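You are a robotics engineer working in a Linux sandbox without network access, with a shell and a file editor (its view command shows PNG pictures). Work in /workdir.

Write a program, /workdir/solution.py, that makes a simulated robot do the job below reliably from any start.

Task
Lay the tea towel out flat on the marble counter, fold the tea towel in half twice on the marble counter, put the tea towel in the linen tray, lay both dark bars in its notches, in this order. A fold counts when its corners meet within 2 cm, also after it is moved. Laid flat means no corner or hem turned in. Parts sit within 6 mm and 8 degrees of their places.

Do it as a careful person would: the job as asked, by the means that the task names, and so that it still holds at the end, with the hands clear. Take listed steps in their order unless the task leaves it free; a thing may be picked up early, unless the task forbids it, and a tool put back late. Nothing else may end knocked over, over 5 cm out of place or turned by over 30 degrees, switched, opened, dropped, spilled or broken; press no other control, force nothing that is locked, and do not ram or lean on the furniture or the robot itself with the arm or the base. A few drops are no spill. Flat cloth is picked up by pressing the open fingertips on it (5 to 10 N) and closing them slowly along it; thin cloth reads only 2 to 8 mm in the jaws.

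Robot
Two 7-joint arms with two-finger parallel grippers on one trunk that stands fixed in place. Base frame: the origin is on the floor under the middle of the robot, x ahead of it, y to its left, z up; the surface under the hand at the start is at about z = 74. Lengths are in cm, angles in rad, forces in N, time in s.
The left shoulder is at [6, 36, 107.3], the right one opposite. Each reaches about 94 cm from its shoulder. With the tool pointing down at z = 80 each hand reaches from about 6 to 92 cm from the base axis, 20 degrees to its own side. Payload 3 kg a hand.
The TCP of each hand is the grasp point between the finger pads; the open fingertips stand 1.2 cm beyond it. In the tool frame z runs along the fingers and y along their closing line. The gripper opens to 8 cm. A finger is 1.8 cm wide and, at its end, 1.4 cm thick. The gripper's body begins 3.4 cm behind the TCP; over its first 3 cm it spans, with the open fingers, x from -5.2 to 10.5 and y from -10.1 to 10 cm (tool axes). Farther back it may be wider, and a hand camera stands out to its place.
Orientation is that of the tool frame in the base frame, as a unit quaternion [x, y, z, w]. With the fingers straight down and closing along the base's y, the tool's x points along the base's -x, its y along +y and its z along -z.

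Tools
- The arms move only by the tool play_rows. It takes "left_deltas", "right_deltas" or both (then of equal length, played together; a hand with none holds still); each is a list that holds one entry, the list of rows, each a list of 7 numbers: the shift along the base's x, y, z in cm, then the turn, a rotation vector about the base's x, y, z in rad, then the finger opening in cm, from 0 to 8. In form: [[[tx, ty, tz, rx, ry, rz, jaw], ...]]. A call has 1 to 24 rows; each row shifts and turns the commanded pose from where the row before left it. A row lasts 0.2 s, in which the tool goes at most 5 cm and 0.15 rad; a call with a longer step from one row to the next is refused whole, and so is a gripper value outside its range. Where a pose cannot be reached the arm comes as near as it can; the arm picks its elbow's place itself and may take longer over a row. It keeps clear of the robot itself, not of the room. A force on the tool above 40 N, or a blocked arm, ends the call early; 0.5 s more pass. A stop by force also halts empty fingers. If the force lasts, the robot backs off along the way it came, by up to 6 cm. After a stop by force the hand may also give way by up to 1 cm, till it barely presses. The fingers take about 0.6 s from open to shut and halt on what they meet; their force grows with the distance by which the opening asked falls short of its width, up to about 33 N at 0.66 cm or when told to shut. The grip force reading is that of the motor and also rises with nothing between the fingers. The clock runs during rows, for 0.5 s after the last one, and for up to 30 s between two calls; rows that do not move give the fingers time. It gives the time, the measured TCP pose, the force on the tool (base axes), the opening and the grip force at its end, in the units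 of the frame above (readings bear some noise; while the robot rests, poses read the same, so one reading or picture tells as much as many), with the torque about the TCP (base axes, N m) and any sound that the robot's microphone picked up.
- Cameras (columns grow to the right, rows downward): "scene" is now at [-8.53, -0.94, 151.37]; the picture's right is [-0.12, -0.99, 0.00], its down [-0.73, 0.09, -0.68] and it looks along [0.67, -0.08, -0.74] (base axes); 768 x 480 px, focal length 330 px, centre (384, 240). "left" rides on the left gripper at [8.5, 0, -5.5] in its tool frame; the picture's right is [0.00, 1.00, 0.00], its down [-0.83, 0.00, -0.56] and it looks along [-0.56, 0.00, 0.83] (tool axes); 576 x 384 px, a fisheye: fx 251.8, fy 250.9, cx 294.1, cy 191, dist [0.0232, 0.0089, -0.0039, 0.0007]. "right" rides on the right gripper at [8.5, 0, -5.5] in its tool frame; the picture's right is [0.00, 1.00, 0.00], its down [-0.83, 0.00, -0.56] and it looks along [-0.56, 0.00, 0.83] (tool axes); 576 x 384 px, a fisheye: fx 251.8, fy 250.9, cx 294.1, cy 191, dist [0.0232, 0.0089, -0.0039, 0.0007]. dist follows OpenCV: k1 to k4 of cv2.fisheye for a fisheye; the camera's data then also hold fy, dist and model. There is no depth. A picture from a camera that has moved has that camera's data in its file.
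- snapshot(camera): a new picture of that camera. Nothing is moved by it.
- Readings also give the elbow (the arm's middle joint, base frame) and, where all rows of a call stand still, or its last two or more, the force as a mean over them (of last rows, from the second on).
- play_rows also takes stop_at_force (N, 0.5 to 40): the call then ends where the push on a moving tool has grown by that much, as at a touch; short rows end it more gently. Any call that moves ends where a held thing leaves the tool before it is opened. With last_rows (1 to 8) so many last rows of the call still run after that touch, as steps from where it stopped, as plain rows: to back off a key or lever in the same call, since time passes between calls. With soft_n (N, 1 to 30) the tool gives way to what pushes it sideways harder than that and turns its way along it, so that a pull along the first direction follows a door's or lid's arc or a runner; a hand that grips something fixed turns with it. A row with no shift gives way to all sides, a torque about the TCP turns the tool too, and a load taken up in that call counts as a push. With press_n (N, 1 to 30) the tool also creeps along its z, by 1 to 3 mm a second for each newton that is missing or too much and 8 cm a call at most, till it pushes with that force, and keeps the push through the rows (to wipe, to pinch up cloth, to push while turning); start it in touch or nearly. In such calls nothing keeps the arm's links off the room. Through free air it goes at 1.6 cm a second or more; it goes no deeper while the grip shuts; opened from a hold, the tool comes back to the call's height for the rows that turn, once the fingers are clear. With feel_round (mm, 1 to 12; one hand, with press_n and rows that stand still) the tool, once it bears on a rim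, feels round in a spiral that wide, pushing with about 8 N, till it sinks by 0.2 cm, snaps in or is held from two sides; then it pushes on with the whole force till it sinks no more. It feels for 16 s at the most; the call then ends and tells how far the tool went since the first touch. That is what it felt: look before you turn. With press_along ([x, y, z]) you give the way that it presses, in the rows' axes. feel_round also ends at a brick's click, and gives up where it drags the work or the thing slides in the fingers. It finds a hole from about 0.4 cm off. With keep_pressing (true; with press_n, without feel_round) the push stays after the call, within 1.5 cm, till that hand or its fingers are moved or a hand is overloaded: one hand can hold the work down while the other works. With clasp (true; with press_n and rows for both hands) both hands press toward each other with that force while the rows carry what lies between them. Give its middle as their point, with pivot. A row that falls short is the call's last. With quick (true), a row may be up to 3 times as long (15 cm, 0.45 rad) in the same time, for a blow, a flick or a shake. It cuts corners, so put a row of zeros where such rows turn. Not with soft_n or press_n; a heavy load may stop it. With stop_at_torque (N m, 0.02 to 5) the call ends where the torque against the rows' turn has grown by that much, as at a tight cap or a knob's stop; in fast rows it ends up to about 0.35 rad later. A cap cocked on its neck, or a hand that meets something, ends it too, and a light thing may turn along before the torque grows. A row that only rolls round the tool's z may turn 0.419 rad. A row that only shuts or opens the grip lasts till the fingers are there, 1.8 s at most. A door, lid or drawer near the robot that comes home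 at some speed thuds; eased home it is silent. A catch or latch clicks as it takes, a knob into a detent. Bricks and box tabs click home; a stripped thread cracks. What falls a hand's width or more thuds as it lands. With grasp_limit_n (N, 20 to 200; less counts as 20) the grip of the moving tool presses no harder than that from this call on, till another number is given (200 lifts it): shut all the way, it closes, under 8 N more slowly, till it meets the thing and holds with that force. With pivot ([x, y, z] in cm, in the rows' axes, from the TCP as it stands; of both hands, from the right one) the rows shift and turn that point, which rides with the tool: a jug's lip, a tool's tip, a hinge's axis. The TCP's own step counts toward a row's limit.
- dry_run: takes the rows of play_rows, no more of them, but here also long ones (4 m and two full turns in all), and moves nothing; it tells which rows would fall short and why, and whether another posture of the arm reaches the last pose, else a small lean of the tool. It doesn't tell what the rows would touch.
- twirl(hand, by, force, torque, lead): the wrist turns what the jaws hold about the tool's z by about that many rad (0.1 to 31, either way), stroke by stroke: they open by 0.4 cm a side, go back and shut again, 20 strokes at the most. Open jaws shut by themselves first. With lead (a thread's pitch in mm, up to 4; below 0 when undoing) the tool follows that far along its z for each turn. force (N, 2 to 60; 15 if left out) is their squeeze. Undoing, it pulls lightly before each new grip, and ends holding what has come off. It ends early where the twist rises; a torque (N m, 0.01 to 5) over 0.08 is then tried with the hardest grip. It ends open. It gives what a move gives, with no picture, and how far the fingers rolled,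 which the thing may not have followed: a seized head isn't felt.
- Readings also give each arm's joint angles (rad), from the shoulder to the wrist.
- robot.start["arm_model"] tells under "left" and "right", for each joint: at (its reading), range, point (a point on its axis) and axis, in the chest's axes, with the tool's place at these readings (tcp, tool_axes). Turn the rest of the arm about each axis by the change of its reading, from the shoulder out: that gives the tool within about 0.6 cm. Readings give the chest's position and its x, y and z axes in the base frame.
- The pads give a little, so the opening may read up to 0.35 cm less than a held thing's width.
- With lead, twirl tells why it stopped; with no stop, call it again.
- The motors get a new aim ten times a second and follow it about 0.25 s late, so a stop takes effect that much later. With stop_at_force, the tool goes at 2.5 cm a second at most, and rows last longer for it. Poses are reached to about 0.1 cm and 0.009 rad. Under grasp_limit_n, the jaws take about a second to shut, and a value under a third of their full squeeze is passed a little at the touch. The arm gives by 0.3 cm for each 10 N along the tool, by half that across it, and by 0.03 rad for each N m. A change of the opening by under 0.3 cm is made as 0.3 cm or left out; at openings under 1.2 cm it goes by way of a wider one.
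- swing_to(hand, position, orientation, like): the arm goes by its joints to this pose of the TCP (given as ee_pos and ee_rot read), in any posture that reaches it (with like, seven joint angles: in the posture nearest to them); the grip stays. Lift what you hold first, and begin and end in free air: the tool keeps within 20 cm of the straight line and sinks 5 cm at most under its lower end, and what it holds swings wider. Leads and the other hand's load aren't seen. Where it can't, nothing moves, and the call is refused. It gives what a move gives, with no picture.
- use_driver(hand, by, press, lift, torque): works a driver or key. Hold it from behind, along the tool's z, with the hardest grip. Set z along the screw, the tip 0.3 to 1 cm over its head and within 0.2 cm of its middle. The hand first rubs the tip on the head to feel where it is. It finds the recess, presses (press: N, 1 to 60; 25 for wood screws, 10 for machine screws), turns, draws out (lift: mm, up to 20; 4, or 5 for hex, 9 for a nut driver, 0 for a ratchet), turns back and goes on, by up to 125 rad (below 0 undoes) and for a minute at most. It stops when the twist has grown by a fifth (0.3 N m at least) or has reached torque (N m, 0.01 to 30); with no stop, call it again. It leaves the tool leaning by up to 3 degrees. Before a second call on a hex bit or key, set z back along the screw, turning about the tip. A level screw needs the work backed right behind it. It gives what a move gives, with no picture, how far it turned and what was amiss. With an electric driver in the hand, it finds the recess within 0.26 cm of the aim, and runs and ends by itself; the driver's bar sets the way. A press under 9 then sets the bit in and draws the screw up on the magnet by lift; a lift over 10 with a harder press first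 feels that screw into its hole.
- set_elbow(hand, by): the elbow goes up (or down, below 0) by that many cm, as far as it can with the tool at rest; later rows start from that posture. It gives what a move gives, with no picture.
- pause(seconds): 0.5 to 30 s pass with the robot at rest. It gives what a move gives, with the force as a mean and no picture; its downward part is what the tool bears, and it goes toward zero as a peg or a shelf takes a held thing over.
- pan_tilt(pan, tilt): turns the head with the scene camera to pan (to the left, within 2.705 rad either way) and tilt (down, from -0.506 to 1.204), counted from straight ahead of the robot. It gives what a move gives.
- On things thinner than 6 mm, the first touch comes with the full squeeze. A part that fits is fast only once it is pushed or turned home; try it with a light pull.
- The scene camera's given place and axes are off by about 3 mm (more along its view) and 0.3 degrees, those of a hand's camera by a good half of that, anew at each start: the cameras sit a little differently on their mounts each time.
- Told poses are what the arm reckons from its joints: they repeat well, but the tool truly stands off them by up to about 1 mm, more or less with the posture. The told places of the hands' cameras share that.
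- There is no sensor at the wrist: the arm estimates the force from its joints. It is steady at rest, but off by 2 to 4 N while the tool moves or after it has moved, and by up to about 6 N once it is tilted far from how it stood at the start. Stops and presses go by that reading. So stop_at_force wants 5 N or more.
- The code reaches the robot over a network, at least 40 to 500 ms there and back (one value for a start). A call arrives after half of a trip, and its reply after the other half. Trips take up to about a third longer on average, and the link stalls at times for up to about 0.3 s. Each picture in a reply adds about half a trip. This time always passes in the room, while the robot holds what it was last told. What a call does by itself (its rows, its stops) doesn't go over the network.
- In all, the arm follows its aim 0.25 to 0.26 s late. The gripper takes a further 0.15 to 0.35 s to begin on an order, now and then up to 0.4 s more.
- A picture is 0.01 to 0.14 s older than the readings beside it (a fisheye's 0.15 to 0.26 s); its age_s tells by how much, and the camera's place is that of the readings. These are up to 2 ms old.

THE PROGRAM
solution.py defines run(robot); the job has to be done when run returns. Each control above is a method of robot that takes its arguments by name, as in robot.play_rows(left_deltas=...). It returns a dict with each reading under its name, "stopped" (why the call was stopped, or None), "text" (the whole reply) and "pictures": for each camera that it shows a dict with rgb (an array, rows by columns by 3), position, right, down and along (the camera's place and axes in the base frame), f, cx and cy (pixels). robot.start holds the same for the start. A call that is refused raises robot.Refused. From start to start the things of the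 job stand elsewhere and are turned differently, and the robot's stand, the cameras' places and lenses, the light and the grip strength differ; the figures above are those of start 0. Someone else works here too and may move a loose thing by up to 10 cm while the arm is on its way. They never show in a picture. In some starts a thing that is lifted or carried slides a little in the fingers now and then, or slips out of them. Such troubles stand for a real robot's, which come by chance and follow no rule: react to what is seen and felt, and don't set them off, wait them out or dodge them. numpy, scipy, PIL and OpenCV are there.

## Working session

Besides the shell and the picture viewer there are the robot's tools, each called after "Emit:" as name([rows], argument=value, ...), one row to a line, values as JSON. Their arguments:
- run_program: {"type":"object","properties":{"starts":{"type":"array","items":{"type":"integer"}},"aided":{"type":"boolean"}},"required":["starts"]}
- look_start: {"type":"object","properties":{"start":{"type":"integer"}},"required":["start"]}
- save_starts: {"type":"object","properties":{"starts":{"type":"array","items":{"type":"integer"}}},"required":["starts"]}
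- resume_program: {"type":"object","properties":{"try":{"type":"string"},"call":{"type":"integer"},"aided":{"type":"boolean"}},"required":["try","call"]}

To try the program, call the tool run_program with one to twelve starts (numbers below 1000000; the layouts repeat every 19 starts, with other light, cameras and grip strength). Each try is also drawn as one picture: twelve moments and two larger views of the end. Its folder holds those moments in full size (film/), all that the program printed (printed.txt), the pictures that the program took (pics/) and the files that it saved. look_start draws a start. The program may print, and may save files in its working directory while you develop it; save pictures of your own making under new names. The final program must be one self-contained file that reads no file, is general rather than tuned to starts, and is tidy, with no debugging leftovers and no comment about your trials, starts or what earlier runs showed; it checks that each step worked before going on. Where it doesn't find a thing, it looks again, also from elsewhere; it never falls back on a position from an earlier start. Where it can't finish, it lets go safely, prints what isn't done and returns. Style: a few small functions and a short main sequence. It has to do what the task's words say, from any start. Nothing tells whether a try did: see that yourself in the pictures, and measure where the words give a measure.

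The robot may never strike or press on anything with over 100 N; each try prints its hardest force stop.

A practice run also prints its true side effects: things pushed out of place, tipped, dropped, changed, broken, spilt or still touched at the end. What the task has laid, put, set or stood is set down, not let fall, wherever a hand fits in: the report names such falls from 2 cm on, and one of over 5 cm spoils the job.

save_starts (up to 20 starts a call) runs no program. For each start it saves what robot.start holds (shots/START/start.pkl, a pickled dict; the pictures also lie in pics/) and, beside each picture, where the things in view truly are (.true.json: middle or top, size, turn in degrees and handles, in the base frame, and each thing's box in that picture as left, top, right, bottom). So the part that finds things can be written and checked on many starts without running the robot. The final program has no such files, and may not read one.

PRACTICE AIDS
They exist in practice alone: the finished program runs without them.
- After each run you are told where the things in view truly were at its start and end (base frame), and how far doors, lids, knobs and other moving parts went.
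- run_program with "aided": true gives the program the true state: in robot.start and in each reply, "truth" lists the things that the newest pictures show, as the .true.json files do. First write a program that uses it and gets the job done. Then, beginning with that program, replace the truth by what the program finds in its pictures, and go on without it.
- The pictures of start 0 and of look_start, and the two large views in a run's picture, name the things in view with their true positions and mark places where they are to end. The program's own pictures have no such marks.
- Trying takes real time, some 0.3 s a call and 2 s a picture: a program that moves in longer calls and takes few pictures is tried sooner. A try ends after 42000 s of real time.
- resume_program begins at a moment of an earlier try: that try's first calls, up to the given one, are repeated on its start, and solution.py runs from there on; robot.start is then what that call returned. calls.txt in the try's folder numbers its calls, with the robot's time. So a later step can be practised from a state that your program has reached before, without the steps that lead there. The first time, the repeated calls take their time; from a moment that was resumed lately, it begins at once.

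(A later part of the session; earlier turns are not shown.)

View /workdir/v/a.png

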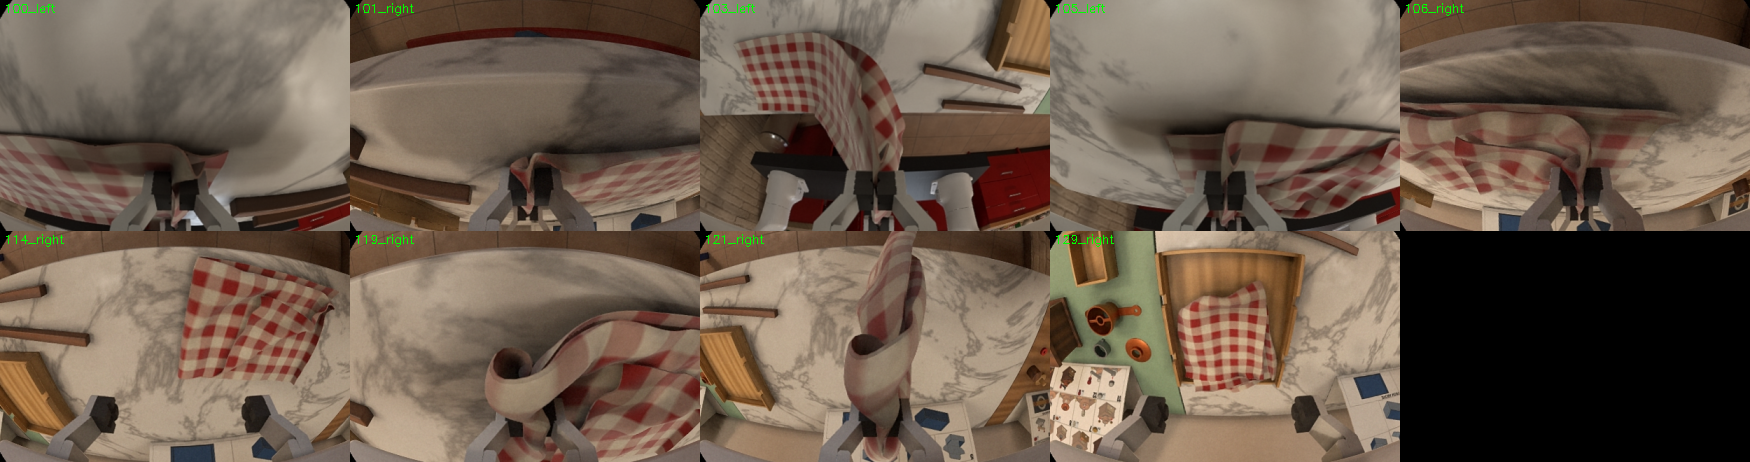

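```bash
cd /workdir && ls -la . src dev && wc -l src/* && cat src/p0_head.py src/p1_see.py
```

```text
.:
total 80
drwxr-xr-x 10 agent agent  4096 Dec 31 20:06 .
drwxr-xr-x 22 root  root   4096 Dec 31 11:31 ..
drwxr-xr-x  2 agent agent  4096 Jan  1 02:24 __pycache__
drwxr-xr-x  2 agent agent  4096 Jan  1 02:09 dev
drwxr-xr-x  2 agent agent  4096 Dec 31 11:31 pics
drwxr-xr-x 66 agent agent  4096 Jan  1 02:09 runs
drwxr-xr-x 21 agent agent  4096 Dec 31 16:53 shots
-rw-r--r--  1 agent agent 38534 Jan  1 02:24 solution.py
drwxr-xr-x  2 agent agent  4096 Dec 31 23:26 src
drwxr-xr-x  3 agent agent  4096 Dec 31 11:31 start0
drwxr-xr-x  2 agent agent  4096 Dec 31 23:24 v

dev:
total 128
drwxr-xr-x  2 agent agent 4096 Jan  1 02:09 .
drwxr-xr-x 10 agent agent 4096 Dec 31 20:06 ..
-rw-r--r--  1 agent agent 7443 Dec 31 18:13 base.py
-rwxr-xr-x  1 agent agent  270 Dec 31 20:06 build.sh
-rw-r--r--  1 agent agent  504 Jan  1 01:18 crop.py
-rw-r--r--  1 agent agent 1522 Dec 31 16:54 e1.py
-rw-r--r--  1 agent agent 1318 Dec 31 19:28 e10.py
-rw-r--r--  1 agent agent 1049 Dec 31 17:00 e2.py
-rw-r--r--  1 agent agent 1420 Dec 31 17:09 e3.py
-rw-r--r--  1 agent agent 2846 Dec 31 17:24 e4.py
-rw-r--r--  1 agent agent 2374 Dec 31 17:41 e5.py
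-rw-r--r--  1 agent agent 3109 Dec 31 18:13 e6.py
-rw-r--r--  1 agent agent 2273 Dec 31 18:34 e7.py
-rw-r--r--  1 agent agent 2202 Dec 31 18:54 e8.py
-rw-r--r--  1 agent agent 2477 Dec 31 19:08 e9.py
-rw-r--r--  1 agent agent  530 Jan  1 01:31 pics.py
-rw-r--r--  1 agent agent  991 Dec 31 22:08 pinches.py
-rw-r--r--  1 agent agent  567 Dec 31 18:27 sheet.py
-rw-r--r--  1 agent agent 2241 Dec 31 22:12 spy.py
-rw-r--r--  1 agent agent 1537 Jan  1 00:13 story.py
-rw-r--r--  1 agent agent 1437 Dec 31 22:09 t_corner.py
-rw-r--r--  1 agent agent 2635 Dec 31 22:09 tools.py
-rwxr-xr-x  1 agent agent  116 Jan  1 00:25 var.sh
-rw-r--r--  1 agent agent  497 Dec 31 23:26 x1.py
-rw-r--r--  1 agent agent 2190 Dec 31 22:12 x2.py
-rw-r--r--  1 agent agent 3317 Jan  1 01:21 x3.py
-rw-r--r--  1 agent agent 4251 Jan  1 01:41 x4.py
-rw-r--r--  1 agent agent 4385 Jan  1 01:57 x5.py
-rw-r--r--  1 agent agent 3999 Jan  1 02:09 x6.py

src:
total 52
drwxr-xr-x  2 agent agent 4096 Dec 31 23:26 .
drwxr-xr-x 10 agent agent 4096 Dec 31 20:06 ..
-rw-r--r--  1 agent agent 1488 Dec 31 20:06 p0_head.py
-rw-r--r--  1 agent agent 7217 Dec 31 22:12 p1_see.py
-rw-r--r--  1 agent agent 5628 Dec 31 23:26 p2_things.py
-rw-r--r--  1 agent agent 6653 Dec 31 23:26 p3_move.py
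-rw-r--r--  1 agent agent 9236 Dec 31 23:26 p4_towel.py
-rw-r--r--  1 agent agent 1979 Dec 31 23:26 p5_fold.py
   47 src/p0_head.py
  150 src/p1_see.py
  109 src/p2_things.py
  146 src/p3_move.py
  196 src/p4_towel.py
   44 src/p5_fold.py
  692 total
"""Spread a tea towel, fold it twice, put it in the linen tray and lay two bars across it.

Lengths are in cm and angles in degrees, in the robot's base frame.
"""
from collections import namedtuple
from itertools import permutations, product

import cv2
import numpy as np
from scipy import ndimage
from scipy.optimize import least_squares, minimize
from scipy.spatial.transform import Rotation

TOP = 74.0                      # height of the counter
TOUCH = 75.4                    # TCP height with the fingertips on cloth
LONG, SHORT = 45.0, 35.0        # the towel's sides
STRIPE = 1.765                  # width of its stripes
TRAY = (28.0, 22.8)             # outer size of the tray
RIM, END_WALL = 78.6, 77.3      # heights of its notched walls and of its end walls
NOTCH = 6.0                     # the notches lie this far from its middle
BAR = (24.4, 1.6)               # length and thickness of a bar
HANDS = ("left", "right")
SHOULDER = {"left": np.array([6, 36, 107.3]), "right": np.array([6, -36, 107.3])}
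MID_YAW = {"left": -65, "right": 35}    # the middle of each wrist's turning range
DOWN = Rotation.from_quat([0, 1, 0, 0])


class Trouble(Exception):
    """A step did not work out."""


def unit(v):
    return np.asarray(v, float) / np.linalg.norm(v)


def way(angle):
    return np.array([np.cos(np.radians(angle)), np.sin(np.radians(angle))])


def heading(v):
    return np.degrees(np.arctan2(v[1], v[0]))


def left_of(v):
    return np.array([-v[1], v[0]])


# ---------------------------------------------------------------- seeing

def project(pic, points):
    """Pixel columns and rows of base-frame points."""
    d = points - np.asarray(pic["position"])
    x, y, z = d @ pic["right"], d @ pic["down"], d @ pic["along"]
    r = np.maximum(np.hypot(x, y), 1e-9)
    t = np.arctan2(r, z)
    if "dist" in pic:
        t = t * (1 + sum(k * t ** (2 * i + 2) for i, k in enumerate(pic["dist"])))
    else:
        t = np.tan(np.minimum(t, 1.5))
    return pic["cx"] + pic["f"] * t * x / r, pic["cy"] + pic.get("fy", pic["f"]) * t * y / r


def marble_white(rgb):
    """The log colour of the marble: the brightest large part of a picture."""
    rgb = cv2.blur(rgb.astype("f"), (5, 5))[:260].reshape(-1, 3)
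    rgb = rgb[rgb.max(1) < 250]
    least = rgb.min(1)
    return np.log(np.median(rgb[least > np.percentile(least, 88)], 0) + 2)


def balanced(pic, white):
    """The picture with its log colours against the marble's."""
    return {**pic, "log": (np.log(cv2.GaussianBlur(pic["rgb"].astype("f"), (0, 0), 0.6) + 2) - white).astype("f")}


def colours(pic, points):
    """Brightness, redness and yellowness at a grid of points, and which of them are in view."""
    u, v = project(pic, points)
    r, g, b = np.moveaxis(cv2.remap(pic["log"], u.astype("f"), v.astype("f"), cv2.INTER_LINEAR), -1, 0)
    rows, cols = pic["log"].shape[:2]
    seen = (u > 1) & (u < cols - 2) & (v > 1) & (v < rows - 2)
    if "dist" in pic:
        seen &= (np.hypot(u - pic["cx"], v - pic["cy"]) < 280) & (v < 325)
    return g, r - g, g - b, seen


class Plan:
    """A picture laid out on a level plane, with rows along x and columns along y."""

    def __init__(self, pic, low, high, z=TOP + 0.1, res=5):
        self.low, self.res = np.array(low, float), res
        self.x, self.y = np.meshgrid(*[np.arange(a, b, 1 / res) for a, b in zip(low, high)], indexing="ij")
        points = np.stack([self.x, self.y, np.full_like(self.x, z)], -1)
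        self.light, self.red, self.yellow, self.seen = colours(pic, points)

    def at(self, image, points):
        return ndimage.map_coordinates(image, ((points - self.low) * self.res).T, order=1, mode="nearest")

    def points(self, mask):
        return np.stack([self.x[mask], self.y[mask]], -1)

    def grown(self, mask, width):
        n = int(width * self.res) | 1
        return cv2.dilate(mask.astype("u1"), cv2.getStructuringElement(cv2.MORPH_ELLIPSE, (n, n))) > 0

    def opened(self, mask, width):
        return self.grown(~self.grown(~mask, width), width)

    def closed(self, mask, width):
        return ~self.opened(~mask, width)


def largest(mask):
    labels, count = ndimage.label(mask)
    return labels == 1 + np.argmax(np.bincount(labels.ravel(), minlength=2)[1:]) if count else mask


class Cloth(Plan):
    """A plan of the towel: tone runs from 0 (no cloth) to 1 (red check), mask is its outline."""

    def __init__(self, pic, counter, z=TOP + 0.1):
        super().__init__(pic, (counter.front - 10, counter.left - 80), (counter.front + 50, counter.left + 6), z)
        beside = (self.x < counter.front + 0.3) | (self.y > counter.left - 0.3)
        checks = self.opened((self.red > 0.55) & (self.yellow < 0.25) & self.seen & ~beside, 0.5)
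        near = self.grown(largest(self.grown(checks, 5)), 4.5)
        tint = self.red + 0.8 * self.yellow
        marble = (self.seen & ~near & ~beside & (np.abs(tint) < 0.15) & (self.light > -1.2)).astype("f")
        spread = lambda image: cv2.GaussianBlur(image, (0, 0), 4 * self.res)
        tint = tint - spread(tint * marble) / (spread(marble) + 1e-4)
        self.tone = (np.log1p(np.clip(tint, 0, 1) / 0.1) / np.log1p(10)).astype("f")
        other = ((self.yellow > np.where(beside, 0.12, 0.25)) | beside & (self.light < -0.8)) & (self.red < 0.7)
        self.tone[~self.seen | ~near | self.opened(other, 0.5)] = 0
        self.mask = ndimage.binary_fill_holes(largest(self.opened(self.closed(self.tone > 0.36, 2.4), 1.0)))


def check_pattern(p, q, reds, firsts=(1.32, 1.615)):
    """The tone at p along the long hem and q along the short hem from a corner.

    reds tells for both hems whether the first stripe across them is a red one.
    """
    a, b = [0.5 + (0.5 - red) * np.tanh(2.7 * np.sin(np.pi * (np.maximum(s, 0.5) - first) / STRIPE))
            for s, red, first in zip((p, q), reds, firsts)]
    inside = (1 + np.tanh(p / 0.2)) * (1 + np.tanh(q / 0.2)) / 4
    return inside * np.minimum(0.22 + 0.3 * (a + b) + 0.4 * a * b, 1)


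def corner_weight(p, q):
    """How much each spot round a corner counts: most of all the bare marble next to it."""
    edge = np.minimum(p, q)
    weight = (edge > -2) * (np.maximum(p, q) < 5.2) * np.exp(-(p * p + q * q) / 25) * np.where(edge < -0.3, 2, 1)
    return weight / weight.sum()


Corner = namedtuple("Corner", "at long short reds misfit")


def fit_corner(cloth, at, long, short, reds):
    """Refine a corner's place and the directions of its hems against the check pattern."""
    p, q = np.mgrid[-1.9:5.2:0.25, -1.9:5.2:0.25].reshape(2, -1)
    model, weight = check_pattern(p, q, reds), corner_weight(p, q)
    spots = lambda s: s[:2] + np.outer(p, s[2:4]) + np.outer(q, s[4:])

    def residual(s):
        error = cloth.at(cloth.tone, spots(s)) - model
        stretch = [np.hypot(*s[2:4]) - 1, np.hypot(*s[4:]) - 1, 0.15 * s[2:4] @ s[4:]]
        return np.r_[np.sqrt(weight) * (error - np.clip(weight @ error, -0.1, 0.1)), 0.3 * np.array(stretch)]

    s = least_squares(residual, np.r_[at, long, short], x_scale=[1, 1, .2, .2, .2, .2], max_nfev=25).x
    unseen = weight @ (1 - cloth.at(cloth.seen.astype("f"), spots(s)))
    return Corner(s[:2], unit(s[2:4]), unit(s[4:]), reds, np.linalg.norm(residual(s)) + 0.3 * unseen)


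def find_corners(cloth, limit=0.2):
    """The towel's corners that lie open on the marble, the clearest first."""
    offsets = np.moveaxis(np.mgrid[-7:7.01:2 / cloth.res, -7:7.01:2 / cloth.res], 0, -1)
    small = cv2.GaussianBlur(cloth.tone, (0, 0), 1)[::2, ::2]
    blur = lambda image, kernel: cv2.filter2D(image, -1, kernel.astype("f"), borderType=cv2.BORDER_CONSTANT)
    hems = [np.array([way(a), way(a + span)]) for a in range(0, 360, 10) for span in (78, 98)]
    fits = []
    for reds in product((0, 1), repeat=2):
        errors = []
        for hem in hems:
            p, q = np.moveaxis(offsets @ np.linalg.inv(hem), -1, 0)
            model, weight = check_pattern(p, q, reds, (1.47, 1.47)), corner_weight(p, q)
            errors.append(blur(small ** 2, weight) - 2 * blur(small, weight * model) + (weight * model ** 2).sum())
        error, best = np.min(errors, 0), np.argmin(errors, 0)
        dips = np.argwhere((error == ndimage.minimum_filter(error, 5)) & (error < 0.035))
        for dip in sorted(dips, key=lambda d: error[tuple(d)])[:4]:
            at, (u, v) = cloth.low + dip * 2 / cloth.res, hems[best[tuple(dip)]]
            fits += [fit_corner(cloth, at, u, v, reds), fit_corner(cloth, at, v, u, reds[::-1])]
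    corners = []
    for fit in sorted(fits, key=lambda c: c.misfit):
        if fit.misfit < limit and all(np.linalg.norm(fit.at - c.at) > 4 for c in corners):
            corners.append(fit)
    return corners
```

```bash
cd /workdir && cat src/p2_things.py src/p3_move.py
```

```text
Counter = namedtuple("Counter", "front left")
Pose = namedtuple("Pose", "at angle")


def commonest(values, within=0.7):
    """The value round which most of the values gather."""
    values = np.asarray(values)
    close = np.abs(values[:, None] - values) < within
    return float(np.median(values[close[close.sum(1).argmax()]]))


def find_counter(pic):
    """The front and left edges of the marble."""
    plan = Plan(pic, (20, -80), (100, 80), TOP, res=4)
    pale = (np.abs(plan.red) < 0.13) & (np.abs(plan.yellow) < 0.1) & (plan.light > -0.85) & plan.seen
    marble = largest(plan.opened(plan.closed(pale, 0.8), 4))
    if marble.sum() < 1200 * plan.res ** 2:
        return None
    front = commonest(plan.x[marble.argmax(0), 0][marble.any(0)])
    rows = marble.any(1) & (plan.x[:, 0] < front + 30)
    return Counter(front, commonest(plan.y[0, -1 - marble[:, ::-1].argmax(1)][rows]))


def find_card(pics, counter):
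    """Points along the foot of the printed card at the back, from the plane in which two views of its print agree."""
    across, up = np.meshgrid(np.arange(-40, 40, 0.7), np.arange(0, 18, 0.7))

    def card(s):
        foot = np.array([s[0], counter.left - 45]) + across[..., None] * way(90 + s[1])
        return np.dstack([foot + (up * np.sin(np.radians(s[2])))[..., None] * way(s[1]),
                          TOP + up * np.cos(np.radians(s[2]))])

    def prints(s):
        views = [colours(pic, card(s)) for pic in pics]
        return [np.clip(-red - yellow - 0.2, 0, 0.4) * views[0][3] * views[1][3] for _, red, yellow, _ in views]

    def discord(s):
        a, b = prints(s)
        return -(a * b).sum() / np.sqrt((a * a).sum() * (b * b).sum() + 1)

    guess = min(product(counter.front + np.arange(28, 56, 1.5), range(-24, 25, 6), (10, 25)), key=discord)
    best = minimize(discord, guess, method="Nelder-Mead", options={"initial_simplex": guess + np.eye(4, 3) * (1, 4, 6)})
    if best.fun > -0.6:
        return []
    printed = across[np.minimum(*prints(best.x)) > 0.1]
    return card(best.x)[0, (across[0] > printed.min() - 5) & (across[0] < printed.max() + 5), :2]


def woodiness(red, yellow):
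    return np.clip((np.minimum(yellow - 0.1, 2 * red + 0.1)) / 0.35, 0, 1)


def find_tray(pic, counter):
    """The rough pose of the tray, with its angle along the notched walls."""
    plan = Plan(pic, (counter.front, counter.left - 115), (counter.front + 59, counter.left - 50), TOP + 3, res=3)
    wood = plan.opened(plan.closed((woodiness(plan.red, plan.yellow) > 0.6) & plan.seen, 1.5), 0.5)
    labels, count = ndimage.label(wood)
    for k in range(count):
        at, size, angle = cv2.minAreaRect(plan.points(labels == k + 1).astype("f"))
        if abs(max(size) - TRAY[0]) < 4.5 and abs(min(size) - TRAY[1]) < 4.5:
            return Pose(np.array(at), (angle + 90 * (size[1] > size[0]) + 90) % 180 - 90)
    return None


def fit_tray(pic, rough):
    """The exact pose of the tray, from its outline as seen from above it."""
    along, out = np.meshgrid(np.linspace(-0.45, 0.45, 31), np.arange(-0.5, 0.9, 0.1))
    ends = [np.dstack([s * (TRAY[0] / 2 + out), along * TRAY[1], 0 * out + END_WALL]) for s in (-1, 1)]
    sides = [np.dstack([along * TRAY[0], s * (TRAY[1] / 2 + out), 0 * out + RIM]) for s in (-1, 1)]
    outline, inside = np.vstack(ends + sides), np.vstack([0.5 - 0.5 * np.tanh(out / 0.15)] * 4)

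    def misfit(s):
        points = outline @ Rotation.from_euler("z", s[2], degrees=True).as_matrix().T + [s[0], s[1], 0]
        _, red, yellow, _ = colours(pic, points)
        return np.abs(woodiness(red, yellow) - inside).mean()

    steps = np.arange(-2, 2.1, 0.5)
    guess = min((np.r_[rough.at, rough.angle] + d for d in product(steps, steps, (-3, 0, 3))), key=misfit)
    best = minimize(misfit, guess, method="Nelder-Mead", options={"initial_simplex": guess + np.eye(4, 3) * (.3, .3, 1)})
    return Pose(best.x[:2], best.x[2]) if best.fun < 0.25 else None


def find_bars(pic, counter, z=TOP + BAR[1] / 2):
    """The poses of the dark bars whose middles are at height z."""
    plan = Plan(pic, (counter.front - 4, counter.left - 125), (counter.front + 55, counter.left - 40), z, res=4)
    dark = ((plan.red > 0.2) & (plan.red < 0.75) & (plan.yellow < 0.3) & (plan.yellow > 0.03) & (plan.light < -0.55)
            & plan.seen & (plan.x > counter.front + 0.2))
    dark = plan.opened(dark, 0.8).astype("f")
    offsets = np.moveaxis(np.mgrid[-14:14.01:1 / plan.res, -14:14.01:1 / plan.res], 0, -1)
    angles, scores = np.arange(-180, 0, 3), []
    for angle in angles:
        p, q = np.abs(offsets @ way(angle)), np.abs(offsets @ way(angle + 90))
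        core, flank = (p < BAR[0] / 2) & (q < 0.7), (p < BAR[0] / 2) & (q > 1.5) & (q < 2.3)
        scores.append(cv2.filter2D(dark, -1, (core / core.sum() - 0.6 * flank / flank.sum()).astype("f")))
    score, bars = np.max(scores, 0), []
    while score.max() > 0.6:
        i, j = np.unravel_index(score.argmax(), score.shape)
        at, u = np.array([plan.x[i, j], plan.y[i, j]]), way(angles[np.argmax([s[i, j] for s in scores])])
        p, q = [(plan.x - at[0]) * v[0] + (plan.y - at[1]) * v[1] for v in (u, left_of(u))]
        body = largest((dark > 0) & (np.abs(p) < 16) & (np.abs(q) < 1.7))
        slope, side = np.polyfit(p[body], q[body], 1)
        first, last = np.percentile(p[body], (0.5, 99.5))
        if abs(last - first - BAR[0]) < 2:
            middle = (first + last) / 2
            bars.append(Pose(at + middle * u + (side + slope * middle) * left_of(u), heading(u + slope * left_of(u))))
        score[(np.abs(p) < 16) & (np.abs(q) < 1.7)] = 0
    return bars




# ---------------------------------------------------------------- moving

def pose(at, z, yaw, lean=0.0):
    """A hand's pose: it faces the heading yaw, and its fingers lean away from the robot by lean."""
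    return np.array([at[0], at[1], z, yaw, lean], float)


def raised(spot, z):
    return pose(spot, z, *spot[3:])


def wrist_turn(hand, yaw):
    """The heading as it lies within the hand's turning range."""
    return (yaw - MID_YAW[hand] + 180) % 360 - 180 + MID_YAW[hand]


Edge = namedtuple("Edge", "at along inward")


def over(hand, edge, z):
    """The pose over a point of an edge, with the jaws across it."""
    return pose(edge.at, z, wrist_turn(hand, heading(edge.along)))


def orientation(hand, spot):
    """The tool's orientation for a pose, tipped outward where the arm is too short for it."""
    out = spot[:3] - SHOULDER[hand]
    turn = Rotation.from_euler("zy", [spot[3], -spot[4]], degrees=True) * DOWN
    tips = Rotation.from_rotvec(np.outer(np.arange(0, 1.2, 0.015), unit([out[1], -out[0], 0]))) * turn
    fingers = tips.apply([0, 0, 1])
    wrist = out - 20.7 * fingers
    along = (wrist * fingers).sum(1)
    stretch = np.hypot(along, np.linalg.norm(wrist - along[:, None] * fingers, axis=1) - 8.8)
    return tips[int(np.argmin(np.maximum(stretch, 70)))]


class Arms:
    """Both arms and the cameras."""

    def __init__(self, robot):
        self.robot, self.state = robot, dict(robot.start)
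        self.jaw = {hand: self.opening(hand) * (self.opening(hand) > 2) for hand in HANDS}
        self.white = {}

    def at(self, hand):
        return np.array(self.state[hand + "_ee_pos"], float)

    def turn(self, hand):
        return Rotation.from_quat(self.state[hand + "_ee_rot"])

    def here(self, hand, z=None):
        """The upright pose nearest to the hand's, at height z if that is given."""
        q = (self.turn(hand) * DOWN.inv()).as_quat()
        yaw = wrist_turn(hand, np.degrees(2 * np.arctan2(q[2], q[3])))
        return pose(self.at(hand), z or self.at(hand)[2], yaw)

    def opening(self, hand):
        return min(self.state[hand + "_opening"], 8.0)

    def holds(self, hand):
        return self.jaw[hand] == 0 and self.opening(hand) > 0.08

    def play(self, rows, **options):
        """Play rows for one or both hands and tell whether they were cut short."""
        reply = self.robot.play_rows(**{h + "_deltas": [np.asarray(r, float).tolist()] for h, r in rows.items()}, **options)
        self.state.update(reply)
        return bool(reply["stopped"])

    def leg(self, hand, start, turn, end, count):
        """The rows that take a hand from a pose, held at the given turn, to another."""
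        extra = (turn * orientation(hand, start).inv()).as_rotvec()
        turns = Rotation.concatenate([Rotation.from_rotvec(extra * (1 - s)) * orientation(hand, start + (end - start) * s)
                                      for s in np.linspace(0, 1, count + 1)])
        shift = np.tile((end - start)[:3] / count, (count, 1))
        return np.c_[shift, (turns[1:] * turns[:-1].inv()).as_rotvec(), np.full(count, self.jaw[hand])]

    def rows(self, paths, step):
        """The rows that take the hands through their lists of poses together."""
        rows, starts = {hand: [] for hand in paths}, {hand: (self.here(hand), self.turn(hand)) for hand in paths}
        for ends in zip(*paths.values()):
            count, excess = 1, 2
            while excess > 1:
                legs = {hand: self.leg(hand, *starts[hand], end, count) for hand, end in zip(paths, ends)}
                excess = max(np.linalg.norm(leg[:, :6].reshape(-1, 2, 3) / [[step], [0.145]], axis=2).max()
                             for leg in legs.values())
                count = int(np.ceil(count * excess))
            for hand, end in zip(paths, ends):
                rows[hand] += list(legs[hand])
                starts[hand] = end, orientation(hand, end)
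        return rows

    def move(self, step=4.8, **paths):
        """Move the hands through their lists of poses, by at most step in a row."""
        rows = self.rows(paths, step)
        for first in range(0, len(rows[next(iter(rows))]), 24):
            if self.play({hand: r[first:first + 24] for hand, r in rows.items()}):
                raise Trouble(self.state["stopped"].split(";")[0])
        for hand, path in paths.items():
            if np.linalg.norm(self.at(hand) - path[-1][:3]) > 1.5:
                raise Trouble(f"the {hand} hand did not get where it was sent")

    def feel(self, force, **paths):
        """Move slowly and tell whether a push of that force ended the move."""
        return self.play(self.rows(paths, 0.5), stop_at_force=force)

    def grip(self, width, *hands):
        self.jaw.update(dict.fromkeys(hands, width))
        self.play(dict.fromkeys(hands, [[0] * 6 + [width]]))

    def pinch(self, depth, **edges):
        """Press one finger on the cloth, depth inside an edge, and sweep the edge up against it with the other."""
        width, down, close = depth + 1.9, {}, {}
        widths = np.linspace(width, 0, round(width / 0.7) + 1)[1:]
        self.jaw.update(dict.fromkeys(edges, width))
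        self.move(**{hand: [over(hand, edge._replace(at=edge.at + (depth - width / 2) * edge.inward), TOUCH + 3.1)]
                     for hand, edge in edges.items()})
        for hand, edge in edges.items():
            down[hand] = [[0, 0, -drop, *left_of(edge.inward) * -0.017, 0, width] for drop in (1.4, 1.0)]
            close[hand] = [[0] * 6 + [width]] * 4 + [[*edge.inward * widths[-2] / 2, 0, 0, 0, 0, w] for w in widths]
        self.play(down)
        if self.play(close, press_n=7):
            self.grip(0, *edges)
        self.jaw.update(dict.fromkeys(edges, 0))
        if not all(self.holds(hand) for hand in edges):
            raise Trouble("the pinch caught no cloth")

    def release(self, width, *hands, z=86):
        self.grip(width, *hands)
        self.move(**{hand: [self.here(hand, max(z, self.at(hand)[2]))] for hand in hands})

    def slip_off(self, onward, *hands):
        """Loosen the fingers and draw them off the hem, so that it runs out flat behind them."""
        self.grip(1.3, *hands)
        self.play(dict.fromkeys(hands, [[*np.multiply(onward, 0.9), 0, 0, 0, 0, 1.3]] * 5))
        self.release(4, *hands)

    def rest(self, seconds):
        self.state.update(self.robot.pause(seconds=seconds))

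    def look(self, camera):
        pic = self.robot.snapshot(camera=camera)["pictures"][camera]
        if camera not in self.white:
            self.white[camera] = marble_white(pic["rgb"])
        return balanced(pic, self.white[camera])
```

```bash
cd /workdir && cat src/p4_towel.py src/p5_fold.py
```

```text
# ---------------------------------------------------------------- spreading the towel

Site = namedtuple("Site", "front left back lane")


def survey(arms):
    """The marble's edges, how far back it is free, and the y of the middle of the towel's place."""
    rough = find_counter(arms.look("scene"))
    arms.move(left=[pose((rough.front + 11, rough.left - 28), 107, 0)],
              right=[pose((rough.front + 11, rough.left - 72), 107, 0)])
    arms.rest(0.5)
    pics = [arms.look(hand) for hand in HANDS]
    fronts = [seen.front for seen in map(find_counter, pics) if seen and abs(seen.front - rough.front - 1.5) < 2.5]
    counter = Counter(max(fronts, default=rough.front + 1.5), rough.left)
    lane, card = np.clip(12, counter.left - 37, counter.left - 26), find_card(pics, counter)
    back = min([counter.front + 45] + [x for x, y in card if y > lane - 24])
    return Site(*counter, back, lane)


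def parked(site, hand):
    return pose((site.front + 8, site.lane + {"left": 26, "right": -42}[hand]), 104, 0)


def view(arms, site, hand, y, z=105):
    """The towel as one hand's camera sees it from over the front of the counter."""
    arms.move(**{hand: [pose((site.front + 10, y), z, 0)]})
    return Cloth(arms.look(hand), site)


def long_edge(corner):
    """The point of the long hem that is pinched to hold a corner."""
    across = left_of(corner.long)
    return Edge(corner.at + INSET * corner.long, corner.long, across * np.sign(across @ corner.short))


def along_hem(corner, toward, margin=0.0):
    """The corner with the hem that runs toward a point taken as its long one."""
    if unit(toward[:2] - corner.at) @ (corner.short - corner.long) > margin:
        return corner._replace(long=corner.short, short=corner.long, reds=corner.reds[::-1])
    return corner


def can_pinch(site, hand, corner):
    spot = over(hand, long_edge(corner), TOUCH)
    return (np.linalg.norm(spot[:2] - SHOULDER[hand][:2]) < 78 and abs(spot[3] - MID_YAW[hand]) < 155
            and site.front + 0.3 < spot[0] < site.back - 9)


def pinch_corners(arms, site, **corners):
    """Hover over the corners, look at them again and pinch them."""
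    arms.jaw.update(dict.fromkeys(corners, 6))
    arms.move(**{hand: [over(hand, long_edge(corner), z) for z in (max(arms.at(hand)[2] - 8, 88), 87)]
                 for hand, corner in corners.items()})
    for hand, corner in corners.items():
        again = fit_corner(Cloth(arms.look(hand), site), *corner[:4])
        if again.misfit > 0.2:
            raise Trouble("the corner is no longer there")
        corners[hand] = again if again.misfit < CLEAR else corner
    arms.pinch(HEM_DEPTH, **{hand: long_edge(corner) for hand, corner in corners.items()})


def pinch_tip(arms, hand, cloth, inward):
    """Take a deep pinch of the cloth's end, from the side opposite to inward."""
    points = cloth.points(cloth.opened(cloth.mask, 2.5))
    depth = points @ inward - (points @ inward).min()
    edge = Edge(points[np.abs(depth - 3) < 1].mean(0) - 3 * inward, -left_of(inward), inward)
    arms.move(**{hand: [over(hand, edge, 88)]})
    arms.pinch(5.5, **{hand: edge})


def abreast(y, span, *points):
    """Paths for both hands, facing each other, through points (x, z, lean)."""
    return {hand: [pose((x, y + side * span / 2), z, -90 * side, lean) for x, z, lean in points]
            for hand, side in zip(HANDS, (1, -1))}


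def trail(arms, site, start, end):
    """Hang the towel from the left hand and lay it in a line, so that the corner opposite trails behind."""
    x, side = site.front + 13, np.sign(end - start)
    arms.move(left=[pose((x, arms.at("left")[1]), 104, arms.here("left")[3]), pose((x, start + 14 * side), 138, -90),
                    pose((x, start), 138, -90)], right=[parked(site, "right")] * 3)
    arms.rest(1)
    arms.move(step=3.5, left=[pose((x, start + 12 * side), 128, -90), pose((x, end), 83, -90)])


def lay_diagonal(arms, site):
    """Lay the towel, held by opposite corners, as a triangle whose free corners point at the robot."""
    span = np.linalg.norm(arms.at("left") - arms.at("right"))
    y, x = min(site.lane + 29, site.left - 5) - span / 2, min(site.front + 30, site.back - 4)
    arms.move(right=[arms.here("right", 82)])
    arms.move(**abreast(y, span, (site.front + 8, 108, 0), (site.front - 1, 102, 0)))
    paths = abreast(y, span, (x - 3, 82, 25), (x, 79, 25))
    paths["right"][-1][2] = 77.5
    arms.move(step=2.5, **paths)
    arms.release(4, "right")


def hem_mate(site, first, held, corners):
    """The corner at the other end of the long hem from the first one, which is held, or None."""
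    for corner in corners:
        distance, corner = np.linalg.norm(held[:2] - corner.at), along_hem(corner, held, 0.5)
        if (sum(corner.reds + first.reds) % 2 and (distance > 37 or corner.reds[1] == first.reds[1])
                and 25 < distance < LONG and can_pinch(site, "right", corner)):
            return corner
    return None


def take_long_hem(arms, site, first):
    """From one corner, get both ends of a long hem into the hands."""
    pinch_corners(arms, site, left=first)
    for _ in range(3):
        trail(arms, site, site.left - 57, site.left - 4)
        cloth = view(arms, site, "right", site.left - 47)
        corners = find_corners(cloth, CLEAR)
        mate = hem_mate(site, first, arms.at("left"), corners)
        if not mate:
            tips = [c for c in corners if arms.at("left")[1] - c.at[1] > 44 and can_pinch(site, "right", c)]
            if tips:
                pinch_corners(arms, site, right=tips[0])
            else:
                pinch_tip(arms, "right", cloth, way(90))
            lay_diagonal(arms, site)
            corners = find_corners(view(arms, site, "right", site.lane - 6), CLEAR)
            mate = hem_mate(site, first, arms.at("left"), corners)
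        if mate:
            return pinch_corners(arms, site, right=mate)
    raise Trouble("the second corner does not show")


def lay_flat(arms, site):
    """Hang the towel by its long hem and lay it down toward the robot."""
    arms.move(**{hand: [arms.here(hand, 86)] for hand in HANDS})
    arms.move(**abreast(site.lane, 33, (site.front + 14, 115, 0)))
    arms.feel(7, **abreast(site.lane, SPAN, (site.front + 14, 115, 0)))
    if arms.at("left")[1] - arms.at("right")[1] < 38:
        raise Trouble("the hands hold a short hem")
    x = site.front + 39
    arms.move(step=3, **abreast(site.lane, SPAN, (x, 113, 10), (x, 110.5, 10)))
    arms.rest(1.5)
    arms.move(step=3.5, **abreast(site.lane, SPAN, (x - 8, 105.5, 10), (x - 33, 79.5, LAY[1]), (x - 35, *LAY)))
    arms.slip_off(way(180), *HANDS)


def put_down(arms, site):
    """Lower what cloth the hands hold on to the counter, and take them clear."""
    spots = {hand: arms.here(hand) for hand in HANDS if arms.holds(hand) and arms.at(hand)[2] > 79}
    for spot in spots.values():
        spot[:2] = site.front + 14, np.clip(spot[1], site.lane - 18, site.lane + 18)
    if spots:
        arms.move(step=3, **{hand: [spot, raised(spot, 79)] for hand, spot in spots.items()})
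    arms.release(4, *HANDS, z=92)


def long_hems(corners):
    """The pairs of corners that a long hem joins, each with its left corner first."""
    for a, b in permutations(corners, 2):
        if a.at[1] > b.at[1] and 38 < np.linalg.norm(a.at - b.at) < LONG + 1.5 and sum(a.reds + b.reds) % 2:
            yield along_hem(a, b.at), along_hem(b, a.at)


def lies_flat(cloth, near, far):
    """Whether two long hems are those of the towel lying flat."""
    a, b, c, d = [corner.at for corner in near + far[::-1]]
    lengths = np.linalg.norm([a - b, c - d, a - d, b - c, a - c, b - d], axis=1)
    s, t = np.mgrid[0.04:0.97:0.02, 0.05:0.96:0.05].reshape(2, -1, 1)
    covered = cloth.at(cloth.mask.astype("f"), (1 - t) * (a + s * (b - a)) + t * (d + s * (c - d))).mean()
    return covered > 0.98 and np.abs(lengths - np.repeat([LONG, SHORT, np.hypot(LONG, SHORT)], 2)).max() < 1.5


def spread(arms, site):
    """Lay the towel out flat and give the corners of its near hem."""
    for _ in range(TRIES):
        try:
            arms.move(right=[parked(site, "right")])
            cloth = view(arms, site, "left", site.lane + 4)
            corners = find_corners(cloth, CLEAR + 0.02)
            hems = sorted(long_hems(corners), key=lambda hem: hem[0].at[0] + hem[1].at[0])
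            if len(hems) > 1 and lies_flat(cloth, hems[0], hems[-1]):
                return hems[0]
            hems = [hem for hem in hems if all(can_pinch(site, *pair) for pair in zip(HANDS, hem))]
            corners = [corner for corner in corners if can_pinch(site, "left", corner)]
            if hems:
                pinch_corners(arms, site, left=hems[0][0], right=hems[0][1])
            elif corners:
                take_long_hem(arms, site, corners[0])
            else:
                pinch_tip(arms, "left", cloth, way(0))
                trail(arms, site, site.left - 5, site.left - 56)
                raise Trouble("no corner shows")
            lay_flat(arms, site)
        except Trouble as trouble:
            print("Spreading the towel again:", trouble)
            put_down(arms, site)
    raise Trouble("the towel is not laid flat")


# ---------------------------------------------------------------- folding

def fold_once(arms, site, near):
    """Fold the near hem on to the far one."""
    pinch_corners(arms, site, left=near[0], right=near[1])
    y, x = (arms.at("left")[1] + arms.at("right")[1]) / 2, site.front + 4
    arms.move(step=2.5, **abreast(y, SPAN, (x - 1, 82, 0), (x, 96, 0)))
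    arms.rest(0.5)
    far = {}
    for hand in HANDS:
        expected = arms.at(hand)[:2] + (17, 0)
        seen = [c for c in find_corners(Cloth(arms.look(hand), site), CLEAR) if np.linalg.norm(c.at - expected) < 7]
        if not seen:
            raise Trouble("the far hem does not show")
        far[hand] = seen[0].at
    along = unit(far["right"] - far["left"])
    print("far", far)
    arms.move(step=2, **{hand: [pose(far[hand] + side * INSET * along - short * left_of(along), z, heading(side * along), lean)
                                for short, z, lean in FOLD1] for hand, side in zip(HANDS, (1, -1))})
    for hand in HANDS: arms.look(hand)
    if SLIP: arms.slip_off(left_of(along), *HANDS)
    else: arms.release(4, *HANDS)
    return far["left"], far["right"]


def fold_again(arms, site, left, right):
    """Fold the left end on to the right one."""
    arms.move(right=[parked(site, "right")])
    view(arms, site, "left", site.lane - 8, 98)
    view(arms, site, "left", site.lane + 14, 98)
    along = unit(right - left)
    start, end = [corner - SHORT / 4 * left_of(along) for corner in (left, right)]
    edge = Edge(start, left_of(along), along)
    yaw = heading(edge.along)
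    arms.move(left=[over("left", edge, 90)])
    arms.pinch(HEM_DEPTH + 0.3, left=edge)
    arms.move(step=2.5, left=[pose(start + 4 * along, 82, yaw), pose(start + 12 * along, 91, yaw)]
              + [pose(end - short * along, z, yaw) for short, z in FOLD2])
    arms.look("left")
    if SLIP: arms.slip_off(along, "left")
    else: arms.release(4, "left")
    view(arms, site, "left", site.lane - 11, 98)
```

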